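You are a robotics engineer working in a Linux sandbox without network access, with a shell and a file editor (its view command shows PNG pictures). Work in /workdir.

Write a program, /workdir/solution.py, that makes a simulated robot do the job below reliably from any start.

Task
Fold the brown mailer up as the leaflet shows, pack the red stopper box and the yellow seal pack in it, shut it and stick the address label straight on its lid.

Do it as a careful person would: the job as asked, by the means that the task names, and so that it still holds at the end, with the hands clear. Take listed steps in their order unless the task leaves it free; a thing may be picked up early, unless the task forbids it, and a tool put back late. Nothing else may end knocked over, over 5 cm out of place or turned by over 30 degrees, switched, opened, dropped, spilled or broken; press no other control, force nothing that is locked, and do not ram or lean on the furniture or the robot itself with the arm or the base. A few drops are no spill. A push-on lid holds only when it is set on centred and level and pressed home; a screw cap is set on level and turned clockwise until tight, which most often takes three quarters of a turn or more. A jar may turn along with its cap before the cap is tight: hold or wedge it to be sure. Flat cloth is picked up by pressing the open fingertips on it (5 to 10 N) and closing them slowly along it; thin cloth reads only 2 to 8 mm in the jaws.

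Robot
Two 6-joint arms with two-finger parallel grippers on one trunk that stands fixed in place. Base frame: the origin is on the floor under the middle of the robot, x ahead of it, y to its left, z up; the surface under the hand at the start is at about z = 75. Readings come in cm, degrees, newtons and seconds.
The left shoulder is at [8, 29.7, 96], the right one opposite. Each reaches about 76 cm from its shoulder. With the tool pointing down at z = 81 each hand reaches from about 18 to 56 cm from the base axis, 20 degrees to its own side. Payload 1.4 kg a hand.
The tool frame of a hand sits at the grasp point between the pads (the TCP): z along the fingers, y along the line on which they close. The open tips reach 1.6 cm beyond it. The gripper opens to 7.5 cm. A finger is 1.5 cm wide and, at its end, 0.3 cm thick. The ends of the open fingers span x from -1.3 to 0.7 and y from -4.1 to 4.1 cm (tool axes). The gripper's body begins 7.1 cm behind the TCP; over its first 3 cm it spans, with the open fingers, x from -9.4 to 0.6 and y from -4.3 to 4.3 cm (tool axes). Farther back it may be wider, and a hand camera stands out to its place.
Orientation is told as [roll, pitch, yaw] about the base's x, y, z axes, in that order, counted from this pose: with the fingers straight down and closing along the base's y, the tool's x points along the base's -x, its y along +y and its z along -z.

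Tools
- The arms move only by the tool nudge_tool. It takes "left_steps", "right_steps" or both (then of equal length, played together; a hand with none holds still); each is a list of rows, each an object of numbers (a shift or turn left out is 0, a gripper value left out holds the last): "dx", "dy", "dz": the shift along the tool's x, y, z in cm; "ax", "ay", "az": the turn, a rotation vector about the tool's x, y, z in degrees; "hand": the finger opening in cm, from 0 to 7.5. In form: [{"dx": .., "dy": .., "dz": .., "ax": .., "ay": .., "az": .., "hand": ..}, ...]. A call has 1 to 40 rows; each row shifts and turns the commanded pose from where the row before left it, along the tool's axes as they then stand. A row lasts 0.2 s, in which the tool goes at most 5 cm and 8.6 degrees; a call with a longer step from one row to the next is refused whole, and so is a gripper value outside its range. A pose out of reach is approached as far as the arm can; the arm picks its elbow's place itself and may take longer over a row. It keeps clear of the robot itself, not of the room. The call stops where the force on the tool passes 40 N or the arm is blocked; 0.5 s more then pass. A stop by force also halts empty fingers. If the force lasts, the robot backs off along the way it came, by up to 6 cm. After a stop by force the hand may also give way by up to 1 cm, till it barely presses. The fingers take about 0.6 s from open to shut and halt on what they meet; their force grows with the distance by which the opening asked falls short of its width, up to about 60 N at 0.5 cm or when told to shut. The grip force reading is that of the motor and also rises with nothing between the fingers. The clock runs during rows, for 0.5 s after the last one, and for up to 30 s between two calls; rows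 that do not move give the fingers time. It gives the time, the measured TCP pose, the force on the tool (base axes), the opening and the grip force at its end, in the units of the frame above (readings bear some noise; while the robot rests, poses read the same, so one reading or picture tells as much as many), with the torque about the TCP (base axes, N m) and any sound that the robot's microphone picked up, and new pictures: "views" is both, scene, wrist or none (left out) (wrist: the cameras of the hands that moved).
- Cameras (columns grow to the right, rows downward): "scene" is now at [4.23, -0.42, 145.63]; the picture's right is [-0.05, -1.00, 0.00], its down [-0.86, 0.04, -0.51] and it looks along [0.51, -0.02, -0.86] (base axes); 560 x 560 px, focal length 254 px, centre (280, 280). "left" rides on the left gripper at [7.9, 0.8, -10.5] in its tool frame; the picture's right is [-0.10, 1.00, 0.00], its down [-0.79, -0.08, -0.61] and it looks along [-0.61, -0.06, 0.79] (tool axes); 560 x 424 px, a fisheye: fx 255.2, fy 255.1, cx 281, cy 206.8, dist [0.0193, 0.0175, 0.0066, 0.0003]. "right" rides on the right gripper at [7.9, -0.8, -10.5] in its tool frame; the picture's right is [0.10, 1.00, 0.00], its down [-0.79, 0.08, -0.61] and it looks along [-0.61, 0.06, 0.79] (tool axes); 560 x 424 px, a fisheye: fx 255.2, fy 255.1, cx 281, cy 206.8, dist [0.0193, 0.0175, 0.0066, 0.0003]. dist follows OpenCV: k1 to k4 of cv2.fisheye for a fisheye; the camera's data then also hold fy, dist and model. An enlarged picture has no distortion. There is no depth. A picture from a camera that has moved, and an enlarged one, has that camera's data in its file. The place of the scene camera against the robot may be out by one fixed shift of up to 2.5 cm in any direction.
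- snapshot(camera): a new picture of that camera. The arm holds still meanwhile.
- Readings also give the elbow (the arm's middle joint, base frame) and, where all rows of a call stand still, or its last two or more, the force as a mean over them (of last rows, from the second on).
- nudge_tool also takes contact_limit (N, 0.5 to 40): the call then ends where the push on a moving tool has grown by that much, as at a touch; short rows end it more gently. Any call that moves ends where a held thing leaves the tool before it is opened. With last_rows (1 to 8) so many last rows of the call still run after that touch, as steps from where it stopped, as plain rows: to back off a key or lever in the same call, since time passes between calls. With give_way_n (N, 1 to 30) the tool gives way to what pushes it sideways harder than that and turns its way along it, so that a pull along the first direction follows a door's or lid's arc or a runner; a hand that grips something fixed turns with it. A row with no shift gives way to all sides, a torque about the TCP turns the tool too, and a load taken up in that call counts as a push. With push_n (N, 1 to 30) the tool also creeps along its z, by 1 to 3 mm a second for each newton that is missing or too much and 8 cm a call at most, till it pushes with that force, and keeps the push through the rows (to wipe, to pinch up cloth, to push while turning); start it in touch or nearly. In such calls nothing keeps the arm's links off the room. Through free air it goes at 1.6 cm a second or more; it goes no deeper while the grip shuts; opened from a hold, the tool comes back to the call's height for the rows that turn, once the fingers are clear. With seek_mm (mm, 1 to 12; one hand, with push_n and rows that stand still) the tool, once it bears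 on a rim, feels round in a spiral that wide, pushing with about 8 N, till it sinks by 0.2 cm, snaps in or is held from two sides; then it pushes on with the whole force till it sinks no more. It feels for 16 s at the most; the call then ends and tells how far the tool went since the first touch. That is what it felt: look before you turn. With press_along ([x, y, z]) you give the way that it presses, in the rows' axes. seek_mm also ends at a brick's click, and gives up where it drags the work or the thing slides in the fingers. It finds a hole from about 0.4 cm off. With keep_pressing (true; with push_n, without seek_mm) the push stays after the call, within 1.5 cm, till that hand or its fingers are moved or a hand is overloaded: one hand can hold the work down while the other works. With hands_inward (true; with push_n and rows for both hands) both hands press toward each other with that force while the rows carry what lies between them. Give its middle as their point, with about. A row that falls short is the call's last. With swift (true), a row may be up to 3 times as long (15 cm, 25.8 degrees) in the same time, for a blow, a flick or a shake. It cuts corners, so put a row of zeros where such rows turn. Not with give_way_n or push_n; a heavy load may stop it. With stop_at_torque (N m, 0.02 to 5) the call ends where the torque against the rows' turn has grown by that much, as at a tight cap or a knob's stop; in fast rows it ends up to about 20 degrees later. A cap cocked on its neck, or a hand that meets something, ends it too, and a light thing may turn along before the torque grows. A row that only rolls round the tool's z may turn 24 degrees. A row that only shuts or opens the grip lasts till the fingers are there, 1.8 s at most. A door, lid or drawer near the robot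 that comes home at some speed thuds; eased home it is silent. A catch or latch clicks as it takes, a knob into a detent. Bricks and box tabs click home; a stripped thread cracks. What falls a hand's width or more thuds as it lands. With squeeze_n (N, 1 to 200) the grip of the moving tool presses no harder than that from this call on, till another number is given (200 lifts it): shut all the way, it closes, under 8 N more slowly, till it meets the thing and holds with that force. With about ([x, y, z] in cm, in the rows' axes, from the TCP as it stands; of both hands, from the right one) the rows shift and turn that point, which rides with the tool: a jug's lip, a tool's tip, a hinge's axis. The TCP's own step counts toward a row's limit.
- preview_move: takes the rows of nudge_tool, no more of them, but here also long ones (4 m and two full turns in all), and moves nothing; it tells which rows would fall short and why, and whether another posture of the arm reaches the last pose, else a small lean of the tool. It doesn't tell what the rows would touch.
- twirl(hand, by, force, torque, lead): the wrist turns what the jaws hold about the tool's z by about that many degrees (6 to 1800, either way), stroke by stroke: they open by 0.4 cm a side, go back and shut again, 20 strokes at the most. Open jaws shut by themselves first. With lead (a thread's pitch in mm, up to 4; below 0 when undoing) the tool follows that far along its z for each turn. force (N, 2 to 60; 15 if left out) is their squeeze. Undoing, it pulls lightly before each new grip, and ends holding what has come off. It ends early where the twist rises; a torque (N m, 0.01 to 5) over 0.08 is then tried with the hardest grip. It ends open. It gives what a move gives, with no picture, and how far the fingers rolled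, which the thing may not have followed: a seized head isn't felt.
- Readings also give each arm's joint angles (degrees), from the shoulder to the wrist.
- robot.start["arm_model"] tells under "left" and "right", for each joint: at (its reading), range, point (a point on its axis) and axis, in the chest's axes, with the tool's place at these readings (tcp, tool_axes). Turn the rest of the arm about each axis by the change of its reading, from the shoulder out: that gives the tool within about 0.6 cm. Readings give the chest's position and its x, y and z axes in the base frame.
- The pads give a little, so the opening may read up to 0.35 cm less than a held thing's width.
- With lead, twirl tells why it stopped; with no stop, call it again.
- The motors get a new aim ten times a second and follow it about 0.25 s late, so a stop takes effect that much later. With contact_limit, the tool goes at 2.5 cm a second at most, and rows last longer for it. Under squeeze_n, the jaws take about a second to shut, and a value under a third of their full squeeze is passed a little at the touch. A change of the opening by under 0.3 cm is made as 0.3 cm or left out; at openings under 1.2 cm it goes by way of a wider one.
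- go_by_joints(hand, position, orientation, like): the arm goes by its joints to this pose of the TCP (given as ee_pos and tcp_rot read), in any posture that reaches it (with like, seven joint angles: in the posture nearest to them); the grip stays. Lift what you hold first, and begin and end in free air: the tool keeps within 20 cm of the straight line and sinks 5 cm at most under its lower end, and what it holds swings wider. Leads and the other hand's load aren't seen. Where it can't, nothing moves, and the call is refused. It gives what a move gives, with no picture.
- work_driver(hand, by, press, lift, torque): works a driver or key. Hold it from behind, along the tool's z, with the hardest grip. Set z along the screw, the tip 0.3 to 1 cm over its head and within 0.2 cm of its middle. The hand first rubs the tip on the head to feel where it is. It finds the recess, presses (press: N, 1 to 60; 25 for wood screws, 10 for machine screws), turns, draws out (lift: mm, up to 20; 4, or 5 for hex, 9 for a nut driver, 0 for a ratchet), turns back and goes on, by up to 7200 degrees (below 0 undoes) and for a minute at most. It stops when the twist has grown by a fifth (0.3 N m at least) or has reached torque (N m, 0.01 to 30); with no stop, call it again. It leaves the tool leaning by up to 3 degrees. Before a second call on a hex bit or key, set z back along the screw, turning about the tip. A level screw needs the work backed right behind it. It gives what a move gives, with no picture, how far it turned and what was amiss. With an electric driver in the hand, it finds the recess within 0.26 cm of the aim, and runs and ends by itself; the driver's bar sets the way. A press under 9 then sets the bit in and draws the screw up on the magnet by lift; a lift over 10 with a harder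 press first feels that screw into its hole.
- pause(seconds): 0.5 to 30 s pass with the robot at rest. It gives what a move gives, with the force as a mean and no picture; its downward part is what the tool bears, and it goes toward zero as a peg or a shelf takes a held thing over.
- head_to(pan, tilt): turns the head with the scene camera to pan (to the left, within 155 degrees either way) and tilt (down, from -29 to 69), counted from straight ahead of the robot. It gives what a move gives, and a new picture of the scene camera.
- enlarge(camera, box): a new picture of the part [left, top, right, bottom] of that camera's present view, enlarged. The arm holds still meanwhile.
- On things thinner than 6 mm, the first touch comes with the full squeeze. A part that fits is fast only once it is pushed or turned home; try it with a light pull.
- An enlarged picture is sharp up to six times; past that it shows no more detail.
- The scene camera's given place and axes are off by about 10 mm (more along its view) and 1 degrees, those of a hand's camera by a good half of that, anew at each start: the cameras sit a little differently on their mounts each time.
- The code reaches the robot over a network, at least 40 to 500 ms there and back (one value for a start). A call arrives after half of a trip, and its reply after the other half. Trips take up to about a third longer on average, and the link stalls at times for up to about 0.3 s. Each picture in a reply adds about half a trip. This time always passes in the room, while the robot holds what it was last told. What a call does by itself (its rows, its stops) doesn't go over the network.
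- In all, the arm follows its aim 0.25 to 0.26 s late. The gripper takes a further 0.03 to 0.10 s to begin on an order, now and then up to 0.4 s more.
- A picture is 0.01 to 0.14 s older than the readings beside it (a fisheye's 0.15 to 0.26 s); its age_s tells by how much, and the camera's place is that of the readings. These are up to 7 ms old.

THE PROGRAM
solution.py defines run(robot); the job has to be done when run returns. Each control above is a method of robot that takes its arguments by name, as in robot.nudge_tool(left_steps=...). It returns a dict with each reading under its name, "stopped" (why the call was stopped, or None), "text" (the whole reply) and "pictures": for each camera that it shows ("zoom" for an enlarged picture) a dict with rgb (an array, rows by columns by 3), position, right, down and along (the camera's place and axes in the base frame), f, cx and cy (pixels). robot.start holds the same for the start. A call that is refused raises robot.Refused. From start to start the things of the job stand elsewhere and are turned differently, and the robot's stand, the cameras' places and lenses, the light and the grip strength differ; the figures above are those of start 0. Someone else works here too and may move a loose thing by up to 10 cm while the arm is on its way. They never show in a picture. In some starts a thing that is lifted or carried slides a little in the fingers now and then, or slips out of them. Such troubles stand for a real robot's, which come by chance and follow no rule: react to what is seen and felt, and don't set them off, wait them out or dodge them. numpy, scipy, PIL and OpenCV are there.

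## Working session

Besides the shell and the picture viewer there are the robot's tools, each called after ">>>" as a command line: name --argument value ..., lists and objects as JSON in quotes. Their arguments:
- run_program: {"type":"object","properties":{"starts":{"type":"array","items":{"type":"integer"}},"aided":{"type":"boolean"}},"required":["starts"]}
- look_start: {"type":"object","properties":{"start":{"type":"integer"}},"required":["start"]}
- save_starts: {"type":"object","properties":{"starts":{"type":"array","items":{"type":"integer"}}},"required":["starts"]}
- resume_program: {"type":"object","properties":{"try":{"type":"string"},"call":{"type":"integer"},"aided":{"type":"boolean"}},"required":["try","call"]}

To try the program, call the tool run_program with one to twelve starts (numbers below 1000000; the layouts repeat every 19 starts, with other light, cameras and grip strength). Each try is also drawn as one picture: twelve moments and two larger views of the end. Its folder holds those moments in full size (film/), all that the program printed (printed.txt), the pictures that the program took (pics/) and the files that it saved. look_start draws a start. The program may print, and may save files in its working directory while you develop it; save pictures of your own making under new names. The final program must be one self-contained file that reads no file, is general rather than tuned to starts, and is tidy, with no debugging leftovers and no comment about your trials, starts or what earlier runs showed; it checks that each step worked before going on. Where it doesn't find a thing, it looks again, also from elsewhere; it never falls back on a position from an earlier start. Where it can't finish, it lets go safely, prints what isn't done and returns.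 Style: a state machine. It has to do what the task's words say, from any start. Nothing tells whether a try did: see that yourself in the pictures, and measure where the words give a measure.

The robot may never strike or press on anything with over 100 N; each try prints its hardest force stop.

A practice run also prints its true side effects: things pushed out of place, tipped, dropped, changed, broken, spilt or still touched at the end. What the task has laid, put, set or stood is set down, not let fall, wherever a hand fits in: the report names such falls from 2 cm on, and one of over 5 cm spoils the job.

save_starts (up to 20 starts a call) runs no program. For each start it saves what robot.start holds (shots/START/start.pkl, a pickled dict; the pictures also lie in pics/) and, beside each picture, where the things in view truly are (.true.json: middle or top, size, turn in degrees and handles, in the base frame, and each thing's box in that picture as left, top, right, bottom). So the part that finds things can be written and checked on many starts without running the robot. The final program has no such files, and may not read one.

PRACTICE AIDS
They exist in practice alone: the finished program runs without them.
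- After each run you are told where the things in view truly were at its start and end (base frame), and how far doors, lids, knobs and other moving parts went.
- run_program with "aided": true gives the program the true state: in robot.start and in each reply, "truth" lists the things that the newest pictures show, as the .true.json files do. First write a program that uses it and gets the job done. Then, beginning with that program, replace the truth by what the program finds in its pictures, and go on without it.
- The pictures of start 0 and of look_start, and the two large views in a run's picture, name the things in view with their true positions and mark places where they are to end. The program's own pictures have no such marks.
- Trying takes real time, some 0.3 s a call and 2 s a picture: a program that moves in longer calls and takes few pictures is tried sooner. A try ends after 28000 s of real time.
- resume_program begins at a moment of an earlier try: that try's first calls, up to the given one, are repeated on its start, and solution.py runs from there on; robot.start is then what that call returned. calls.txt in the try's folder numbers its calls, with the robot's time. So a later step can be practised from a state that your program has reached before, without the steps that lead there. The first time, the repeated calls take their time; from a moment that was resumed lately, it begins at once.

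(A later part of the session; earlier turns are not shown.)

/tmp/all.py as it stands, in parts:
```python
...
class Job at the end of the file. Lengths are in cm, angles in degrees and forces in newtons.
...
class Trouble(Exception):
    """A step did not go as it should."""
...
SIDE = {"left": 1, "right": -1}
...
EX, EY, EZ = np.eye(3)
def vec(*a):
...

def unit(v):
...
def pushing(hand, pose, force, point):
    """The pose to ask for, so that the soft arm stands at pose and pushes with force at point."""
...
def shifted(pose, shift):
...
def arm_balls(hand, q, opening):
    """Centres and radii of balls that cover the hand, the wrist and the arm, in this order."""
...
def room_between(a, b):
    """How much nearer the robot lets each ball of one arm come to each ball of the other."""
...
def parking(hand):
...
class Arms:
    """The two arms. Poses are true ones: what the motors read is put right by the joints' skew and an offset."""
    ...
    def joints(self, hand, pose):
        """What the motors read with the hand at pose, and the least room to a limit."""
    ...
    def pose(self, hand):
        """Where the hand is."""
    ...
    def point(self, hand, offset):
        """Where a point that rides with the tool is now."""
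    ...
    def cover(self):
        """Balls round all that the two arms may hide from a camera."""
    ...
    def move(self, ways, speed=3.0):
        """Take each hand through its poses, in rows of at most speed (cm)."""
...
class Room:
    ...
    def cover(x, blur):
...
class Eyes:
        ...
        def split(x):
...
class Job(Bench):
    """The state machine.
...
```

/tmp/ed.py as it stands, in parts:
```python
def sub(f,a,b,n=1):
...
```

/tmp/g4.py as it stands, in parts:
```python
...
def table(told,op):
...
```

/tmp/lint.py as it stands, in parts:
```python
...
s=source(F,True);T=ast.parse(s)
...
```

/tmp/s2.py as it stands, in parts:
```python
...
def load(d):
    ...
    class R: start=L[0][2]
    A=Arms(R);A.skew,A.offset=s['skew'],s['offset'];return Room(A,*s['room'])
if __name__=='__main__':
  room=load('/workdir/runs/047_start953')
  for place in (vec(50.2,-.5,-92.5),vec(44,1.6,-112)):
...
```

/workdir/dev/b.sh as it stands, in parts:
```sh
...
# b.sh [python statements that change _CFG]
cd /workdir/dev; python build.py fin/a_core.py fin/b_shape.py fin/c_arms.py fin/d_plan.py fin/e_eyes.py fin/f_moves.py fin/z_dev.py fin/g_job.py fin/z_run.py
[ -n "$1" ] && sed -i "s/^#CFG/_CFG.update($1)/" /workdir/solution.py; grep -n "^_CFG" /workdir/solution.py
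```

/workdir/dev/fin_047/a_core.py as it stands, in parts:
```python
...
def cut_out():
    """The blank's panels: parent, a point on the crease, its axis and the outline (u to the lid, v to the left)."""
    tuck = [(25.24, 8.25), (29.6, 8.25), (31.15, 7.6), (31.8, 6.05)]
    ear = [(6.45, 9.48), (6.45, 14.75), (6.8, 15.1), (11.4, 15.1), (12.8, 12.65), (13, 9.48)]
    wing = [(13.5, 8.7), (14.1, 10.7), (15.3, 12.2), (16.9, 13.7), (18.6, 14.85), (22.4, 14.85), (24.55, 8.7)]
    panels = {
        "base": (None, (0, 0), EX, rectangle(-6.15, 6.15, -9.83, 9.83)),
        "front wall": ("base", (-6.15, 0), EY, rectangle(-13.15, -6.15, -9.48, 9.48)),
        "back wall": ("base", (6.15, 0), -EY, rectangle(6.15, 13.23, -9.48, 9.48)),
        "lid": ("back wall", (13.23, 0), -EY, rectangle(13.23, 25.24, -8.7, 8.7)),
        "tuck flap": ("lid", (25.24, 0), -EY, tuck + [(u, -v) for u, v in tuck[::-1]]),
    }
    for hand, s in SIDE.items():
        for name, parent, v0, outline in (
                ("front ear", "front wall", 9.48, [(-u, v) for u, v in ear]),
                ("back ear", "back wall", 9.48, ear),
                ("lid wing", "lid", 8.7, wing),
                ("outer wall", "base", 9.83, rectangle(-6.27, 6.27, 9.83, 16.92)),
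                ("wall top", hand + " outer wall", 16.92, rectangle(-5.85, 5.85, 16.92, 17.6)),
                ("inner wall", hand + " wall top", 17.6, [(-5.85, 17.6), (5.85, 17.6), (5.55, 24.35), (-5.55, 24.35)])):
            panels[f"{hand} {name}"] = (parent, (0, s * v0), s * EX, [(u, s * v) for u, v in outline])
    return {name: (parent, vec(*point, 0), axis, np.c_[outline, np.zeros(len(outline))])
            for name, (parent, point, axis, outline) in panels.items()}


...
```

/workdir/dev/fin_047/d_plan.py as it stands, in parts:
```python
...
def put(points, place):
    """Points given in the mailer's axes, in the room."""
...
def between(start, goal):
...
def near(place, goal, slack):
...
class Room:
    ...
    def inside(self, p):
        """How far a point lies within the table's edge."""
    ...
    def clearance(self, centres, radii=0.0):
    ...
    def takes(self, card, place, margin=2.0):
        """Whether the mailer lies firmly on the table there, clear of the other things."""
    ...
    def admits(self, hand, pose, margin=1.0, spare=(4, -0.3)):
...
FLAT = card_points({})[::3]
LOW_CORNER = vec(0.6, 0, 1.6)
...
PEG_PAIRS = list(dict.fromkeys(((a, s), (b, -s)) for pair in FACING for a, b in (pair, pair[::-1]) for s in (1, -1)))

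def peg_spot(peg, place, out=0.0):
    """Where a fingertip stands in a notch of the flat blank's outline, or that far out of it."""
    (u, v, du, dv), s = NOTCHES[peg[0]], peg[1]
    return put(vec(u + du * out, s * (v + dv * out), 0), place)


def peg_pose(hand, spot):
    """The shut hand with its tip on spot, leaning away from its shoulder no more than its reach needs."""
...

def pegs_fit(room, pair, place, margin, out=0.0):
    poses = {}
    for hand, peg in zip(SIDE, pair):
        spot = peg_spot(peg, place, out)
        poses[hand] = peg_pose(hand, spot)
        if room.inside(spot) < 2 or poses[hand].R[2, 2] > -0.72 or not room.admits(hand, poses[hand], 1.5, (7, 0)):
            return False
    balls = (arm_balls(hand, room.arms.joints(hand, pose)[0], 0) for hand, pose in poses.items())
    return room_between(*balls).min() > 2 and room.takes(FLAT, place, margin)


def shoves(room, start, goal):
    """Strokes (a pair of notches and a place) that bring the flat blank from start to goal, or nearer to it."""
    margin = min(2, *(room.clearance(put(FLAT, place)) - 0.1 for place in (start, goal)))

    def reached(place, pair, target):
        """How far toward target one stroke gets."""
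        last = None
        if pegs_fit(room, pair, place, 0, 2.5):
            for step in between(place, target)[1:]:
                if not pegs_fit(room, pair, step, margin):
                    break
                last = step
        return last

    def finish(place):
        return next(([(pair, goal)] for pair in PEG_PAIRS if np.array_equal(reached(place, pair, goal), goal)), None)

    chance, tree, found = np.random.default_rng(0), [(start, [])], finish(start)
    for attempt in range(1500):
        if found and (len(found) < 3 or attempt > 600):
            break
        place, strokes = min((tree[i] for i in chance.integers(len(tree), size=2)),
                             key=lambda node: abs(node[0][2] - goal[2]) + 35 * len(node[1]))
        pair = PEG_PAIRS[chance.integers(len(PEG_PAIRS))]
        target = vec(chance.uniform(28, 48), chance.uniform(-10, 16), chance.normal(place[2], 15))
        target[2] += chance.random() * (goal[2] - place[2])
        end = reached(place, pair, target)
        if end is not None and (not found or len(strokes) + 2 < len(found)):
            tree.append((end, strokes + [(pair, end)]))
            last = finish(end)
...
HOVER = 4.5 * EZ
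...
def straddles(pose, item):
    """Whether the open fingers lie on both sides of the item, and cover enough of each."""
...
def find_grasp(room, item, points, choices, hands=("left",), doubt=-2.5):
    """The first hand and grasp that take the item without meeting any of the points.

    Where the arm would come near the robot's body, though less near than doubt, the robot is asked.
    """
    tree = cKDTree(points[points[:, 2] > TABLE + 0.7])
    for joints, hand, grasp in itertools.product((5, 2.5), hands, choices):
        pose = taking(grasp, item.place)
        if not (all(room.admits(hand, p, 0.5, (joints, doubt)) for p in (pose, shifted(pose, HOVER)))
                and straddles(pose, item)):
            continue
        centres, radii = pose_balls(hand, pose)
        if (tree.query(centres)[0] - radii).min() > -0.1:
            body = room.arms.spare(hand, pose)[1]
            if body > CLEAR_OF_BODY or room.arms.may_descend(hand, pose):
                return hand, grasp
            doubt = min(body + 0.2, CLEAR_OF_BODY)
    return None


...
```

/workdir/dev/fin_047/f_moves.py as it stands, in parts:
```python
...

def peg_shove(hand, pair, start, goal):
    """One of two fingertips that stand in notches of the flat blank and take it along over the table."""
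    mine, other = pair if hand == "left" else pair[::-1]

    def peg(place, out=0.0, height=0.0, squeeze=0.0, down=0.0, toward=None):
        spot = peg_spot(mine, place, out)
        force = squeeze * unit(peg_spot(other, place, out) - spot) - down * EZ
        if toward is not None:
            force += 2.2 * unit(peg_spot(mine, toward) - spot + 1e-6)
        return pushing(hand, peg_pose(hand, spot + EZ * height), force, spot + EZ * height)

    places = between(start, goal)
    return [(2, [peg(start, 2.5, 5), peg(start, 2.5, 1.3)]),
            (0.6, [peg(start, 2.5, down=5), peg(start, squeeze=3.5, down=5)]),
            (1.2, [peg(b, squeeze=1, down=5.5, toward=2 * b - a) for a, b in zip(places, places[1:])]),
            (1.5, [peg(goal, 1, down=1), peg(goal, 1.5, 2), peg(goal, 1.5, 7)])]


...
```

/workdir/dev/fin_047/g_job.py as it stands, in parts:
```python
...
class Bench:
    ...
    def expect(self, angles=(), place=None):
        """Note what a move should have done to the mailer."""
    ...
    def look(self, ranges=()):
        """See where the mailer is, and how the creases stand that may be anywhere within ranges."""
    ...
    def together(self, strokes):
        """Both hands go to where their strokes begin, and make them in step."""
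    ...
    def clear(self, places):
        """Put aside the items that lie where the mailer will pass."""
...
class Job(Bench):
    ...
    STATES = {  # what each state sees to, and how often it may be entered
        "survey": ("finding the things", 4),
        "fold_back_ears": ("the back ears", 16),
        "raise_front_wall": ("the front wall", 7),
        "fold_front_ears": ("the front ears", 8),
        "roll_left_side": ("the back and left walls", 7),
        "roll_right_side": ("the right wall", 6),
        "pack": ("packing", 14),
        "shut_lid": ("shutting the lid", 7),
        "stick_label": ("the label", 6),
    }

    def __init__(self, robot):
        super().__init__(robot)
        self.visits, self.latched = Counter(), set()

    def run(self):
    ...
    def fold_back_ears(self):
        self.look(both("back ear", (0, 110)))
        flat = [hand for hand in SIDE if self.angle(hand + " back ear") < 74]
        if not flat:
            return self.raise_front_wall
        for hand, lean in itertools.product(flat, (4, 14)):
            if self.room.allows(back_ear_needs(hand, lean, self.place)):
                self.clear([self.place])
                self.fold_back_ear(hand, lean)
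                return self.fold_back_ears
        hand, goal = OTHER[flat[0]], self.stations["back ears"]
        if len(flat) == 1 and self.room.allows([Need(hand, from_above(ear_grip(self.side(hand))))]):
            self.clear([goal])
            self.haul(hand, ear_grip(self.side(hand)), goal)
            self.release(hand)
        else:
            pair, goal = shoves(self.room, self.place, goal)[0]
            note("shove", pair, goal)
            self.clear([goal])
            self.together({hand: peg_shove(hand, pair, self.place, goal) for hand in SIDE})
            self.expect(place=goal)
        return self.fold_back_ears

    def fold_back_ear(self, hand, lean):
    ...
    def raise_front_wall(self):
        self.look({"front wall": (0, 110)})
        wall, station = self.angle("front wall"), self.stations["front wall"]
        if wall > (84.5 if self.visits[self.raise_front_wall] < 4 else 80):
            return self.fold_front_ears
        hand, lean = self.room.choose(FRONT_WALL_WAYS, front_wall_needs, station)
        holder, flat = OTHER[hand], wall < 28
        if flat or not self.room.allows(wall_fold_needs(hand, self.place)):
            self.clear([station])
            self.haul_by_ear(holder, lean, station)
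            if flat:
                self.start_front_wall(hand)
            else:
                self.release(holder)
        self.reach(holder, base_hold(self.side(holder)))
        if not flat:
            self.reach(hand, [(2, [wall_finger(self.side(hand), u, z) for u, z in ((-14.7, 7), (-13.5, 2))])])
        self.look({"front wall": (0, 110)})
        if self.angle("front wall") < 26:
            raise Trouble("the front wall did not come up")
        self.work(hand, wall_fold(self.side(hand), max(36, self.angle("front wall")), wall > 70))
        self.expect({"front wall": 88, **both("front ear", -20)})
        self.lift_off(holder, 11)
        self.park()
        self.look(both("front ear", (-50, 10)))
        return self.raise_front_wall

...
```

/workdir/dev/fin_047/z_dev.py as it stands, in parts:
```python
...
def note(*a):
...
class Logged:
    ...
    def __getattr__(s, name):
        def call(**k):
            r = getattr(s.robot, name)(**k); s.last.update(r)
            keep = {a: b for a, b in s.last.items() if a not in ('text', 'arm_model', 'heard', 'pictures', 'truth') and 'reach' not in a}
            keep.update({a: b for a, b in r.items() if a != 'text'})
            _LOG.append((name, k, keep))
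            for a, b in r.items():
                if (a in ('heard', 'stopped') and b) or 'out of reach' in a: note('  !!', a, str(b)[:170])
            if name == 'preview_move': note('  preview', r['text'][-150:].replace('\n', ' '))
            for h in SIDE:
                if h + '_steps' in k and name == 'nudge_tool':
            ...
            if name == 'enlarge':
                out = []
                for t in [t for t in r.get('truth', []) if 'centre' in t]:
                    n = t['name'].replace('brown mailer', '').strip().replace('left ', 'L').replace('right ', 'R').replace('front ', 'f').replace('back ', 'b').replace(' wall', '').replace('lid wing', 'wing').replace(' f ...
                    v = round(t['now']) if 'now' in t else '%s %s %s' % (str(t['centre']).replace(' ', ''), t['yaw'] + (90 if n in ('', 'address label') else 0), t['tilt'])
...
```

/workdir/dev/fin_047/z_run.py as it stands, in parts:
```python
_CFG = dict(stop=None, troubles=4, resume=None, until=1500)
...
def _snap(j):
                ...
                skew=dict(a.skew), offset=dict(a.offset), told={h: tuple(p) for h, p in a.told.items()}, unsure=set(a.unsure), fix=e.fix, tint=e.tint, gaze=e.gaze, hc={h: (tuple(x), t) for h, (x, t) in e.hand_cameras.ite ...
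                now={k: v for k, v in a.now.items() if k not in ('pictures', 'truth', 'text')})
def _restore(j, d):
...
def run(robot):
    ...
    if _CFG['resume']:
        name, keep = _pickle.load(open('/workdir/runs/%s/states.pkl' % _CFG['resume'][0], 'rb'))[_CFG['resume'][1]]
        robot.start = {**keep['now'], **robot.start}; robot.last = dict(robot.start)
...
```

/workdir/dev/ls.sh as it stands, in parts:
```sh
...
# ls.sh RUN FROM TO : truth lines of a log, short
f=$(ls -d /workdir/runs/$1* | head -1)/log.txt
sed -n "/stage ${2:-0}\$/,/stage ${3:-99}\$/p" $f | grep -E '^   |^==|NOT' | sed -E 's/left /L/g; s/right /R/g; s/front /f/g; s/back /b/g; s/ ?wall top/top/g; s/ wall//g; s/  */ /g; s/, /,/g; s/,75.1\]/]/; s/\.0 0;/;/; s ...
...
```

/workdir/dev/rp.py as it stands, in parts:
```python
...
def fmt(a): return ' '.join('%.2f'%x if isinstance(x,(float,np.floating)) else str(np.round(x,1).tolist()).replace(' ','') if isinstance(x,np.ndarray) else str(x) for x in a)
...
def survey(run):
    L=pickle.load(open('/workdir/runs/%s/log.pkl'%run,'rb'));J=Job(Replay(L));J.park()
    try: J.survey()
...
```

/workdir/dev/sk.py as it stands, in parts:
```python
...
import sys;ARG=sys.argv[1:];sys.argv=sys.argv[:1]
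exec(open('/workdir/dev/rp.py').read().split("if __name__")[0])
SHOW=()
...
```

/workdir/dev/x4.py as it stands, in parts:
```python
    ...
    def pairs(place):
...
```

```bash
cd /workdir/dev; cat > /tmp/e1.py <<'E'
exec(open('/tmp/ed.py').read())
sub('d_plan.py','''def pegs_fit(room, pair, place, margin, out=0.0):
    poses = {}
    for hand, peg in zip(SIDE, pair):
        spot = peg_spot(peg, place, out)
        poses[hand] = peg_pose(hand, spot)
        if room.inside(spot) < 2 or poses[hand].R[2, 2] > -0.72 or not room.admits(hand, poses[hand], 1.5, (7, 0)):
            return False
    balls = (arm_balls(hand, room.arms.joints(hand, pose)[0], 0) for hand, pose in poses.items())
    return room_between(*balls).min() > 2 and room.takes(FLAT, place, margin)


def shoves(room, start, goal):
    """Strokes (a pair of notches and a place) that bring the flat blank from start to goal, or nearer to it."""
    margin = min(2, *(room.clearance(put(FLAT, place)) - 0.1 for place in (start, goal)))

    def reached(place, pair, target):
        """How far toward target one stroke gets."""
        last = None
        if pegs_fit(room, pair, place, 0, 2.5):
            for step in between(place, target)[1:]:
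                if not pegs_fit(room, pair, step, margin):
                    break
                last = step
        return last

    def finish(place):
        return next(([(pair, goal)] for pair in PEG_PAIRS if np.array_equal(reached(place, pair, goal), goal)), None)

    chance, tree, found = np.random.default_rng(0), [(start, [])], finish(start)
    for attempt in range(1500):
        if found and (len(found) < 3 or attempt > 600):
            break
        place, strokes = min((tree[i] for i in chance.integers(len(tree), size=2)),
                             key=lambda node: abs(node[0][2] - goal[2]) + 35 * len(node[1]))
        pair = PEG_PAIRS[chance.integers(len(PEG_PAIRS))]
        target = vec(chance.uniform(28, 48), chance.uniform(-10, 16), chance.normal(place[2], 15))
        target[2] += chance.random() * (goal[2] - place[2])
        end = reached(place, pair, target)
        if end is not None and (not found or len(strokes) + 2 < len(found)):
            tree.append((end, strokes + [(pair, end)]))
            last = finish(end)
            found = tree[-1][1] + last if last else found
    found = found or min(tree, key=lambda node: np.linalg.norm((node[0] - goal) * (1, 1, 0.3)))[1]
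    if not found:
        raise Trouble("found no way to square up the blank")
    return found
''','''def pegs_fit(room, pair, place, ease, out=0.0):
    poses = {}
    for hand, peg in zip(SIDE, pair):
        spot = peg_spot(peg, place, out)
        poses[hand] = pose = peg_pose(hand, spot)
        if room.inside(spot) < 2 or -pose.R[2, 2] < ease.upright or not room.admits(hand, pose, ease.things, (7, 0)):
            return False
    balls = (arm_balls(hand, room.arms.joints(hand, pose)[0], 0) for hand, pose in poses.items())
    return room_between(*balls).min() > ease.arms


def shoves(room, start, goal, pairs, ease):
    """Strokes (a pair of notches and a place) that bring the flat blank from start to goal, or nearer to it."""
    margin = min(2, *(room.clearance(put(FLAT, place)) - 0.1 for place in (start, goal)))

    def reached(place, pair, target):
        """How far toward target one stroke gets."""
        last = None
        if pegs_fit(room, pair, place, ease, 2.5):
            for step in between(place, target)[1:]:
                if not (pegs_fit(room, pair, step, ease) and room.takes(FLAT, step, margin)):
                    break
                last = step
        return last

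    def finish(place):
        return next(([(pair, goal)] for pair in pairs if np.array_equal(reached(place, pair, goal), goal)), None)

    chance, tree, found = np.random.default_rng(0), [(start, [])], finish(start)
    for attempt in range(1500):
        if found and (len(found) < 3 or attempt > 600):
            break
        place, strokes = min((tree[i] for i in chance.integers(len(tree), size=2)),
                             key=lambda node: abs(node[0][2] - goal[2]) + 35 * len(node[1]))
        pair = pairs[chance.integers(len(pairs))]
        target = vec(chance.uniform(28, 48), chance.uniform(-10, 16), chance.normal(place[2], 15))
        target[2] += chance.random() * (goal[2] - place[2])
        end = reached(place, pair, target)
        if end is not None and (not found or len(strokes) + 2 < len(found)):
            tree.append((end, strokes + [(pair, end)]))
            last = finish(end)
            found = tree[-1][1] + last if last else found
    return found or min(tree, key=lambda node: np.linalg.norm((node[0] - goal) * (1, 1, 0.3)))[1]


def next_shove(room, start, goal, shunned):
    """The first stroke of the easiest way to goal; with the shunned pair of notches only if no other will do."""
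    others = [pair for pair in PEG_PAIRS if pair != shunned]
    for ease in EASES:
        strokes = shoves(room, start, goal, PEG_PAIRS if ease is EASES[-1] else others, ease)
        if strokes and (strokes[-1][1] is goal or ease is EASES[-1]):
            return strokes[0]
    raise Trouble("found no way to square up the blank")
''')
sub('d_plan.py','''

def peg_spot(peg''','''Ease = namedtuple("Ease", "upright things arms")  # the cosine of a hand's lean, its room to things and to the other arm
EASES = (Ease(0.85, 1.5, 4), Ease(0.72, 1.5, 2.5), Ease(0.64, 0.3, 1.5))


def peg_spot(peg''')
sub('f_moves.py','''def peg_shove(hand, pair, start, goal):
    """One of two fingertips that stand in notches of the flat blank and take it along over the table."""
    mine, other = pair if hand == "left" else pair[::-1]

    def peg(place, out=0.0, height=0.0, squeeze=0.0, down=0.0, toward=None):
        spot = peg_spot(mine, place, out)
        force = squeeze * unit(peg_spot(other, place, out) - spot) - down * EZ
        if toward is not None:
            force += 2.2 * unit(peg_spot(mine, toward) - spot + 1e-6)
        return pushing(hand, peg_pose(hand, spot + EZ * height), force, spot + EZ * height)

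    places = between(start, goal)
    return [(2, [peg(start, 2.5, 5), peg(start, 2.5, 1.3)]),
            (0.6, [peg(start, 2.5, down=5), peg(start, squeeze=3.5, down=5)]),
            (1.2, [peg(b, squeeze=1, down=5.5, toward=2 * b - a) for a, b in zip(places, places[1:])]),
            (1.5, [peg(goal, 1, down=1), peg(goal, 1.5, 2), peg(goal, 1.5, 7)])]
''','''def peg(hand, pair, place, out=0.0, height=0.0, down=0.0):
    """One of two fingertips that stand in a pair of notches of the flat blank."""
    spot = peg_spot(pair[hand == "right"], place, out) + height * EZ
    return pushing(hand, peg_pose(hand, spot), -down * EZ, spot)


def sliding_peg(hand, pair, place, came_from):
    """That fingertip slides over the table into its notch, and presses lightly toward the other one."""
    spot, other = (peg_spot(pair[hand == name], place) for name in ("right", "left"))
    force = 4.5 * unit(spot - came_from + 1e-6) + 1.2 * unit(other - spot) - 5 * EZ
    return pushing(hand, peg_pose(hand, spot), force, spot)


def peg_entry(hand, pair, place):
    outside = peg_spot(pair[hand == "right"], place, 2.5)
    return [(2, [peg(hand, pair, place, 2.5, height) for height in (5, 1.3)]),
            (0.6, [peg(hand, pair, place, 2.5, down=5), sliding_peg(hand, pair, place, outside)])]


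def peg_drag(hand, pair, places):
    return [sliding_peg(hand, pair, b, peg_spot(pair[hand == "right"], a)) for a, b in zip(places, places[1:])]


def peg_exit(hand, pair, place):
    return [peg(hand, pair, place, 1, down=1), peg(hand, pair, place, 1.5, 2), peg(hand, pair, place, 1.5, 7)]
''')
sub('g_job.py','''            pair, goal = shoves(self.room, self.place, goal)[0]
            note("shove", pair, goal)
            self.clear([goal])
            self.together({hand: peg_shove(hand, pair, self.place, goal) for hand in SIDE})
            self.expect(place=goal)
        return self.fold_back_ears
''','''            self.shove(*next_shove(self.room, self.place, goal, self.bad_notches))
        return self.fold_back_ears

    def shove(self, pair, goal):
        """Two fingertips in notches take the flat blank toward goal, a stretch at a time, as long as it follows."""
        note("shove", pair, goal)
        self.clear([goal])
        self.bad_notches = pair
        self.together({hand: peg_entry(hand, pair, self.place) for hand in SIDE})
        places = between(self.place, goal)
        for first in range(0, len(places) - 1, 3):
            stretch = places[first:first + 4]
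            self.arms.move({hand: peg_drag(hand, pair, stretch) for hand in SIDE}, 1.2)
            self.expect(place=stretch[-1])
            self.look()
            note("stretch", stretch[-1], self.place - stretch[-1], *[self.arms.point(h, LOW_CORNER) - peg_spot(p, self.place) for h, p in zip(SIDE, pair)])
            if not near(self.place, stretch[-1], (2.5, 2.5, 8)):
                break
        else:
            self.bad_notches = None
        self.arms.move({hand: peg_exit(hand, pair, stretch[-1]) for hand in SIDE}, 1.5)
''')
sub('g_job.py','''        self.visits, self.latched = Counter(), set()
''','''        self.visits, self.latched, self.bad_notches = Counter(), set(), None
''')
sub('g_job.py','''        self.look({"front wall": (0, 110)})
        wall, station''','''        self.look({"front wall": (0, 110 if "front wall" in self.shape.angles else 10)})
        wall, station''')
sub('d_plan.py','''        if not (all(room.admits(hand, p, 0.5, (joints, doubt)) for p in (pose, shifted(pose, HOVER)))
                and straddles(pose, item)):
            continue''','''        way = (pose, shifted(pose, HOVER), shifted(pose, (joints - 2.5) / 3 * unit(pose.p - parking(hand).p)))
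        if not (all(room.admits(hand, p, 0.5, (joints, doubt)) for p in way) and straddles(pose, item)):
            continue''')
E
python /tmp/e1.py; cat > /tmp/s3.py <<'E'
exec(open('/tmp/s2.py').read().split("if __name__=='__main__':\n  room")[0])
for d,places in (('047_start953',((44,1.6,-112),(50.2,-.5,-92.5),(47.7,-1.8,-90.4))),('047_start962',((43.7,-4.6,-129.4),)),('047_start958',((43.2,-5.7,47.3),)),('047_start966',((42.9,-3.3,0),)),('046_start761',((42.8,10.1,32),))):
  room=load('/workdir/runs/'+d)
  for place in places:
    for ease in EASES:
      t=time.time();goal=vec(35,2,0);s=shoves(room,vec(*place),goal,PEG_PAIRS,ease);print(d[-3:],place,ease[0],'%.0fs'%(time.time()-t),bool(s) and s[-1][1] is goal,*[fmt([str(p).replace(' ','').replace("'",''),e]) for p,e in s])
      if s and s[-1][1] is goal and len(s)<2: break
E
python /tmp/s3.py | cut -c1-260
```

```text
953 (44, 1.6, -112) 0.85 0s True ((front,-1),(wing,1)) [38.9,0.6,-89.7] ((front,1),(wing,-1)) [35.0,2.0,0.0]
953 (44, 1.6, -112) 0.72 0s True ((front,1),(back,-1)) [35.0,2.0,0.0]
953 (50.2, -0.5, -92.5) 0.85 1s False
953 (50.2, -0.5, -92.5) 0.72 1s False
953 (50.2, -0.5, -92.5) 0.64 0s True ((front,1),(tuck,-1)) [34.4,5.5,-44.6] ((front,1),(back,-1)) [35.0,2.0,0.0]
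953 (47.7, -1.8, -90.4) 0.85 0s True ((front,-1),(wing,1)) [41.2,-1.3,-74.0] ((front,1),(back,-1)) [35.0,2.0,0.0]
953 (47.7, -1.8, -90.4) 0.72 0s True ((front,-1),(wing,1)) [41.2,-1.3,-74.0] ((front,1),(back,-1)) [35.0,2.0,0.0]
953 (47.7, -1.8, -90.4) 0.64 1s True ((front,-1),(wing,1)) [41.2,-1.3,-74.0] ((front,1),(back,-1)) [35.0,2.0,0.0]
962 (43.7, -4.6, -129.4) 0.85 2s True ((front,-1),(wing,1)) [40.3,-3.4,-111.6] ((front,-1),(wing,1)) [42.9,15.3,-99.3] ((front,1),(wing,-1)) [35.0,2.0,0.0]
962 (43.7, -4.6, -129.4) 0.72 2s True ((front,-1),(back,1)) [36.6,-1.1,-106.8] ((front,-1),(back,1)) [43.0,6.7,-107.7] ((front,1),(back,-1)) [35.0,2.0,0.0]
962 (43.7, -4.6, -129.4) 0.64 3s True ((wing,-1),(wing,1)) [43.4,-1.6,-118.5] ((front,-1),(back,1)) [37.6,5.4,-98.1] ((front,1),(tuck,-1)) [35.0,2.0,0.0]
958 (43.2, -5.7, 47.3) 0.85 0s True ((back,1),(front,-1)) [35.0,2.0,0.0]
966 (42.9, -3.3, 0) 0.85 0s True ((wing,1),(wing,-1)) [35.0,2.0,0.0]
761 (42.8, 10.1, 32) 0.85 0s True ((back,1),(front,-1)) [35.0,2.0,0.0]
```

```bash
cd /workdir/dev; cat > /tmp/l0.py <<'E'
import glob,re,sys
exec(open('/workdir/dev/rp.py').read().split("if __name__")[0])
D=[]
for d in sorted(glob.glob('/workdir/runs/04[5-9]_start*')+glob.glob('/workdir/runs/05*_start*')):
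    T=open(d+'/log.txt').read().split('\n')
    if not any('== shut_lid' in l for l in T): continue
    L=pickle.load(open(d+'/log.pkl','rb'));S=pickle.load(open(d+'/states.pkl','rb'));s=next(v[1] for v in S.values() if v[0]=='shut_lid')
    class R: start=L[0][2]
    A=Arms(R);A.skew,A.offset=s['skew'],s['offset'];on=False
    for l in T:
        if ' == ' in l: on='shut_lid' in l
        m=re.match(r'(\d+)   look ([\d.]+) (\[.*?\])(.*)',l)
        if not(on and m): continue
        r=L[int(m[1])-1][2];A.now.update(r);tr={t['name'].replace('brown mailer','').strip():t for t in r.get('truth',[])}
        tr={n:t['now'] for n,t in tr.items() if 'now' in t}
        if 'lid' not in tr or 'tuck flap' not in tr: continue
        D.append(dict(id=d[-3:]+':'+m[1],pic=r['pictures']['zoom'],fix=s['fix'],tint=s['tint'],cover=A.cover(),place=vec(*eval(m[3])),truth=tr,said=dict(re.findall(r' ([a-z ]+) (-?\d+)',m[4])),angles=s['shape'][2]))
pickle.dump(D,open('/tmp/lid.pkl','wb'));print(len(D))
E
(python /tmp/l0.py > /tmp/l0.out 2>&1 &) ; cat >> fin/z_run.py <<'E'
if _CFG['stop'] == 'ear':
    def _halt(*a): raise _Halt
    Job.fold_back_ear = _halt
E
./b.sh "troubles=4,until=400,stop='ear'"; python /tmp/lint.py
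```

```text
2885 lines
2840:_CFG = dict(stop=None, troubles=4, resume=None, until=1500)
2841:_CFG.update(troubles=4,until=400,stop='ear')
unused []
undefined set()
```

>>> run_program --starts '[953,763,573,383,962,582,392,958,761,965,966]' --aided true

```text
start 953: the program ran to its end; ended at 174 s after 91 calls; force stops 0; side effects: none; picture: runs/048_start953/film.png
truly, at the start (base frame, cm): brown mailer middle [44.3, 1.6, 75.1], turned 158.0 degrees; red stopper box middle [55.6, 21.3, 76.4], turned -169.0 degrees; brown mailer inside top [44.1, 1.2, 75.3], turned 158.0 degrees; yellow seal pack middle [39.7, 36.7, 75.9], turned 28.0 degrees; address label middle [55.5, -36.0, 82.5], turned -112.0 degrees; brown mailer right front ear middle [36.5, 15.1, 75.1], turned to -0.0 degrees (shut 90.0, open 0.0); brown mailer right lid wing middle [26.5, -12.0, 75.1], turned to 0.0 degrees (shut 90.0, open 0.0); brown mailer right back ear middle [29.3, -2.7, 75.1], turned to 0.0 degrees (shut 90.0, open 0.0); brown mailer lid middle [37.0, -16.2, 75.1], turned to -0.0 degrees (shut 90.0, open 0.0); brown mailer back wall middle [40.6, -7.4, 75.1], turned to -0.0 degrees (shut 90.0, open 0.0); brown mailer right outer wall middle [31.8, 6.6, 75.1], turned to 0.0 degrees (shut 90.0, open 0.0); brown mailer right wall top middle [28.2, 8.1, 75.1], turned to 0.0 degrees (shut 90.0, open 0.0); brown mailer front wall middle [47.9, 10.6, 75.1], turned to 0.0 degrees (shut 90.0, open 0.0); brown mailer tuck flap middle [33.6, -24.7, 75.1], turned to -0.0 degrees (shut 90.0, open 0.0); brown mailer right inner wall middle [24.7, 9.5, 75.1], turned to 0.0 degrees (shut 90.0, open 0.0); brown mailer left lid wing middle [47.5, -20.5, 75.1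], turned to 0.0 degrees (shut 90.0, open 0.0)
truly, at the end (base frame, cm): brown mailer middle [38.0, 9.4, 75.2], turned -106.0 degrees; red stopper box middle [55.1, 33.5, 76.4], turned -176.0 degrees; brown mailer inside top [38.4, 9.3, 75.3], turned -106.0 degrees; yellow seal pack middle [32.7, 37.9, 75.9], turned 58.0 degrees; address label middle [55.5, -36.0, 82.5], turned -112.0 degrees; brown mailer left front ear middle [32.3, 23.9, 75.2], turned to -0.0 degrees (shut 90.0, open 0.0); brown mailer left inner wall middle [44.0, 29.7, 75.2], turned to -0.0 degrees (shut 90.0, open 0.0); brown mailer left wall top middle [42.9, 26.0, 75.2], turned to 0.2 degrees (shut 90.0, open 0.0); brown mailer left outer wall middle [41.8, 22.3, 75.2], turned to -0.0 degrees (shut 90.0, open 0.0); brown mailer front wall middle [28.8, 12.2, 75.2], turned to -0.0 degrees (shut 90.0, open 0.0); brown mailer right inner wall middle [32.1, -10.8, 75.2], turned to 0.0 degrees (shut 90.0, open 0.0); red scrap tray middle [46.5, -62.0, 76.7], turned -90.0 degrees; brown mailer right wall top middle [33.1, -7.2, 75.2], turned to 0.1 degrees (shut 90.0, open 0.0); label feeder middle [59.2, -37.4, 78.7], turned -112.0 degrees; brown mailer left back ear middle [50.7, 18.5, 75.2], turned to 0.4 degrees (shut 90.0, open 0.0)
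truly, parts that move: brown mailer right front ear turns from 90 (shut) to 0 (open) degrees: -0 at the start, -0 to 0.4 on the way, 0.4 at the end; brown mailer right lid wing turns from 90 (shut) to 0 (open) degrees: 0 at the start, 0 to 1 on the way, 0.8 at the end; brown mailer right back ear turns from 90 (shut) to 0 (open) degrees: 0 at the start, 0 to 0.1 on the way, 0.1 at the end; brown mailer lid turns from 90 (shut) to 0 (open) degrees: -0 at the start, -0 to -0 on the way, -0 at the end; brown mailer back wall turns from 90 (shut) to 0 (open) degrees: -0 at the start, -0.1 to -0 on the way, 0 at the end; brown mailer right outer wall turns from 90 (shut) to 0 (open) degrees: 0 at the start, 0 to 0.1 on the way, 0 at the end; brown mailer right wall top turns from 90 (shut) to 0 (open) degrees: 0 at the start, 0 to 0.1 on the way, 0.1 at the end; brown mailer front wall turns from 90 (shut) to 0 (open) degrees: 0 at the start, 0 to 0.1 on the way, -0 at the end

start 763: the program ran to its end; ended at 195 s after 91 calls; force stops 0; side effects: none; picture: runs/048_start763/film.png
truly, at the start (base frame, cm): brown mailer middle [44.3, 1.6, 75.1], turned 158.0 degrees; red stopper box middle [55.6, 21.4, 76.4], turned -169.0 degrees; brown mailer inside top [44.1, 1.2, 75.3], turned 158.0 degrees; yellow seal pack middle [39.7, 36.7, 75.9], turned 28.0 degrees; address label middle [55.5, -35.9, 82.5], turned -112.0 degrees; brown mailer right lid wing middle [26.5, -12.0, 75.1], turned to 0.0 degrees (shut 90.0, open 0.0); brown mailer lid middle [37.0, -16.2, 75.1], turned to -0.0 degrees (shut 90.0, open 0.0); brown mailer right back ear middle [29.3, -2.6, 75.1], turned to 0.0 degrees (shut 90.0, open 0.0); brown mailer back wall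 middle [40.6, -7.4, 75.1], turned to -0.0 degrees (shut 90.0, open 0.0); brown mailer tuck flap middle [33.6, -24.7, 75.1], turned to -0.0 degrees (shut 90.0, open 0.0); brown mailer right wall top middle [28.2, 8.1, 75.1], turned to 0.0 degrees (shut 90.0, open 0.0); brown mailer right front ear middle [36.5, 15.1, 75.1], turned to -0.0 degrees (shut 90.0, open 0.0); brown mailer right inner wall middle [24.7, 9.5, 75.1], turned to 0.0 degrees (shut 90.0, open 0.0); brown mailer right outer wall middle [31.8, 6.7, 75.1], turned to 0.0 degrees (shut 90.0, open 0.0); brown mailer left lid wing middle [47.6, -20.5, 75.1], turned to 0.0 degrees (shut 90.0, open 0.0); brown mailer left back ear middle [52.0, -11.9, 75.1], turned to 0.0 degrees (shut 90.0, open 0.0)
truly, at the end (base frame, cm): brown mailer middle [37.9, 7.5, 75.2], turned -114.0 degrees; red stopper box middle [55.4, 33.7, 76.4], turned -157.0 degrees; brown mailer inside top [38.2, 7.4, 75.3], turned -114.0 degrees; yellow seal pack middle [31.2, 36.7, 75.9], turned 54.0 degrees; address label middle [55.5, -35.9, 82.5], turned -112.0 degrees; brown mailer left front ear middle [34.1, 22.6, 75.2], turned to 0.0 degrees (shut 90.0, open 0.0); brown mailer left inner wall middle [46.5, 26.8, 75.2], turned to -0.0 degrees (shut 90.0, open 0.0); brown mailer left wall top middle [44.9, 23.3, 75.2], turned to 0.2 degrees (shut 90.0, open 0.0); brown mailer right inner wall middle [29.2, -11.7, 75.2], turned to 0.0 degrees (shut 90.0, open 0.0); brown mailer front wall middle [29.0, 11.5, 75.2], turned to -0.0 degrees (shut 90.0, open 0.0); brown mailer left outer wall middle [43.3, 19.8, 75.2], turned to -0.0 degrees (shut 90.0, open 0.0); red scrap tray middle [46.5, -62.0, 76.7], turned -90.0 degrees;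 brown mailer right wall top middle [30.8, -8.2, 75.2], turned to 0.1 degrees (shut 90.0, open 0.0); label feeder middle [59.3, -37.4, 78.7], turned -112.0 degrees; brown mailer right outer wall middle [32.4, -4.7, 75.2], turned to 0.0 degrees (shut 90.0, open 0.0)
truly, parts that move: brown mailer right lid wing turns from 90 (shut) to 0 (open) degrees: 0 at the start, 0 to 0.2 on the way, 0.2 at the end; brown mailer lid turns from 90 (shut) to 0 (open) degrees: -0 at the start, -0 to 0.1 on the way, -0 at the end; brown mailer right back ear turns from 90 (shut) to 0 (open) degrees: 0 at the start, 0 to 0.1 on the way, 0.1 at the end; brown mailer back wall turns from 90 (shut) to 0 (open) degrees: -0 at the start, -0.1 to -0 on the way, 0 at the end; brown mailer tuck flap turns from 90 (shut) to 0 (open) degrees: -0 at the start, -0 to 0.1 on the way, 0.1 at the end; brown mailer right wall top turns from 90 (shut) to 0 (open) degrees: 0 at the start, 0 to 0.1 on the way, 0.1 at the end; brown mailer right front ear turns from 90 (shut) to 0 (open) degrees: -0 at the start, -0 to 0.3 on the way, 0.3 at the end; brown mailer right inner wall turns from 90 (shut) to 0 (open) degrees: 0 at the start, 0 to 0 on the way, 0 at the end

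start 573: the program ran to its end; ended at 164 s after 92 calls; force stops 0; side effects: none; picture: runs/048_start573/film.png
truly, at the start (base frame, cm): brown mailer middle [44.3, 1.6, 75.1], turned 158.0 degrees; red stopper box middle [55.6, 21.4, 76.4], turned -169.0 degrees; brown mailer inside top [44.1, 1.2, 75.3], turned 158.0 degrees; yellow seal pack middle [39.7, 36.7, 75.9], turned 28.0 degrees; address label middle [55.5, -35.9, 82.5], turned -112.0 degrees; brown mailer right lid wing middle [26.5, -12.0, 75.1], turned to 0.0 degrees (shut 90.0, open 0.0); brown mailer lid middle [37.0, -16.2, 75.1], turned to -0.0 degrees (shut 90.0, open 0.0); brown mailer right back ear middle [29.3, -2.6, 75.1], turned to 0.0 degrees (shut 90.0, open 0.0); brown mailer back wall middle [40.6, -7.4, 75.1], turned to -0.0 degrees (shut 90.0, open 0.0); brown mailer tuck flap middle [33.6, -24.7, 75.1], turned to -0.0 degrees (shut 90.0, open 0.0); brown mailer right outer wall middle [31.8, 6.7, 75.1], turned to 0.0 degrees (shut 90.0, open 0.0); brown mailer left lid wing middle [47.6, -20.5, 75.1], turned to 0.0 degrees (shut 90.0, open 0.0); brown mailer right wall top middle [28.2, 8.1, 75.1], turned to 0.0 degrees (shut 90.0, open 0.0); brown mailer left back ear middle [52.0, -11.9, 75.1], turned to 0.0 degrees (shut 90.0, open 0.0); brown mailer right inner wall middle [24.7, 9.5, 75.1], turned to 0.0 degrees (shut 90.0, open 0.0); brown mailer right front ear middle [36.5, 15.1, 75.1], turned to -0.0 degrees (shut 90.0, open 0.0)
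truly, at the end (base frame, cm): brown mailer middle [38.2, 7.5, 75.2], turned -115.0 degrees; red stopper box middle [55.3, 33.6, 76.4], turned -156.0 degrees; brown mailer inside top [38.6, 7.3, 75.3], turned -115.0 degrees; yellow seal pack middle [32.6, 37.9, 75.9], turned 57.0 degrees; address label middle [55.5, -35.9, 82.5], turned -112.0 degrees; brown mailer left front ear middle [34.8, 22.6, 75.2], turned to 0.0 degrees (shut 90.0, open 0.0); brown mailer left inner wall middle [47.2, 26.6, 75.2], turned to 0.1 degrees (shut 90.0, open 0.0); brown mailer left wall top middle [45.6, 23.1, 75.2], turned to 0.2 degrees (shut 90.0, open 0.0); brown mailer front wall middle [29.4, 11.6, 75.2], turned to -0.0 degrees (shut 90.0, open 0.0); brown mailer right inner wall middle [29.2, -11.6, 75.2], turned to 0.0 degrees (shut 90.0, open 0.0); brown mailer left outer wall middle [43.9, 19.6, 75.2], turned to 0.0 degrees (shut 90.0, open 0.0); red scrap tray middle [46.5, -62.0, 76.7], turned -90.0 degrees; brown mailer right wall top middle [30.8, -8.2, 75.2], turned to 0.1 degrees (shut 90.0, open 0.0); label feeder middle [59.3, -37.4, 78.7], turned -112.0 degrees; brown mailer right outer wall middle [32.5, -4.7, 75.2], turned to 0.0 degrees (shut 90.0, open 0.0)
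truly, parts that move: brown mailer right lid wing turns from 90 (shut) to 0 (open) degrees: 0 at the start, 0 to 0.6 on the way, 0.6 at the end; brown mailer lid turns from 90 (shut) to 0 (open) degrees: -0 at the start, -0 to -0 on the way, -0 at the end; brown mailer right back ear turns from 90 (shut) to 0 (open) degrees: 0 at the start, 0 to 0.4 on the way, 0.4 at the end; brown mailer back wall turns from 90 (shut) to 0 (open) degrees: -0 at the start, -0.1 to -0 on the way, 0 at the end; brown mailer tuck flap turns from 90 (shut) to 0 (open) degrees: -0 at the start, -0 to 0.1 on the way, 0.1 at the end; brown mailer right outer wall turns from 90 (shut) to 0 (open) degrees: 0 at the start, 0 to 0.3 on the way, 0 at the end; brown mailer left lid wing turns from 90 (shut) to 0 (open) degrees: 0 at the start, 0 to 0.2 on the way, 0.2 at the end; brown mailer right wall top turns from 90 (shut) to 0 (open) degrees: 0 at the start, 0 to 0.1 on the way, 0.1 at the end

start 383: the program ran to its end; ended at 165 s after 91 calls; force stops 0; side effects: none; picture: runs/048_start383/film.png
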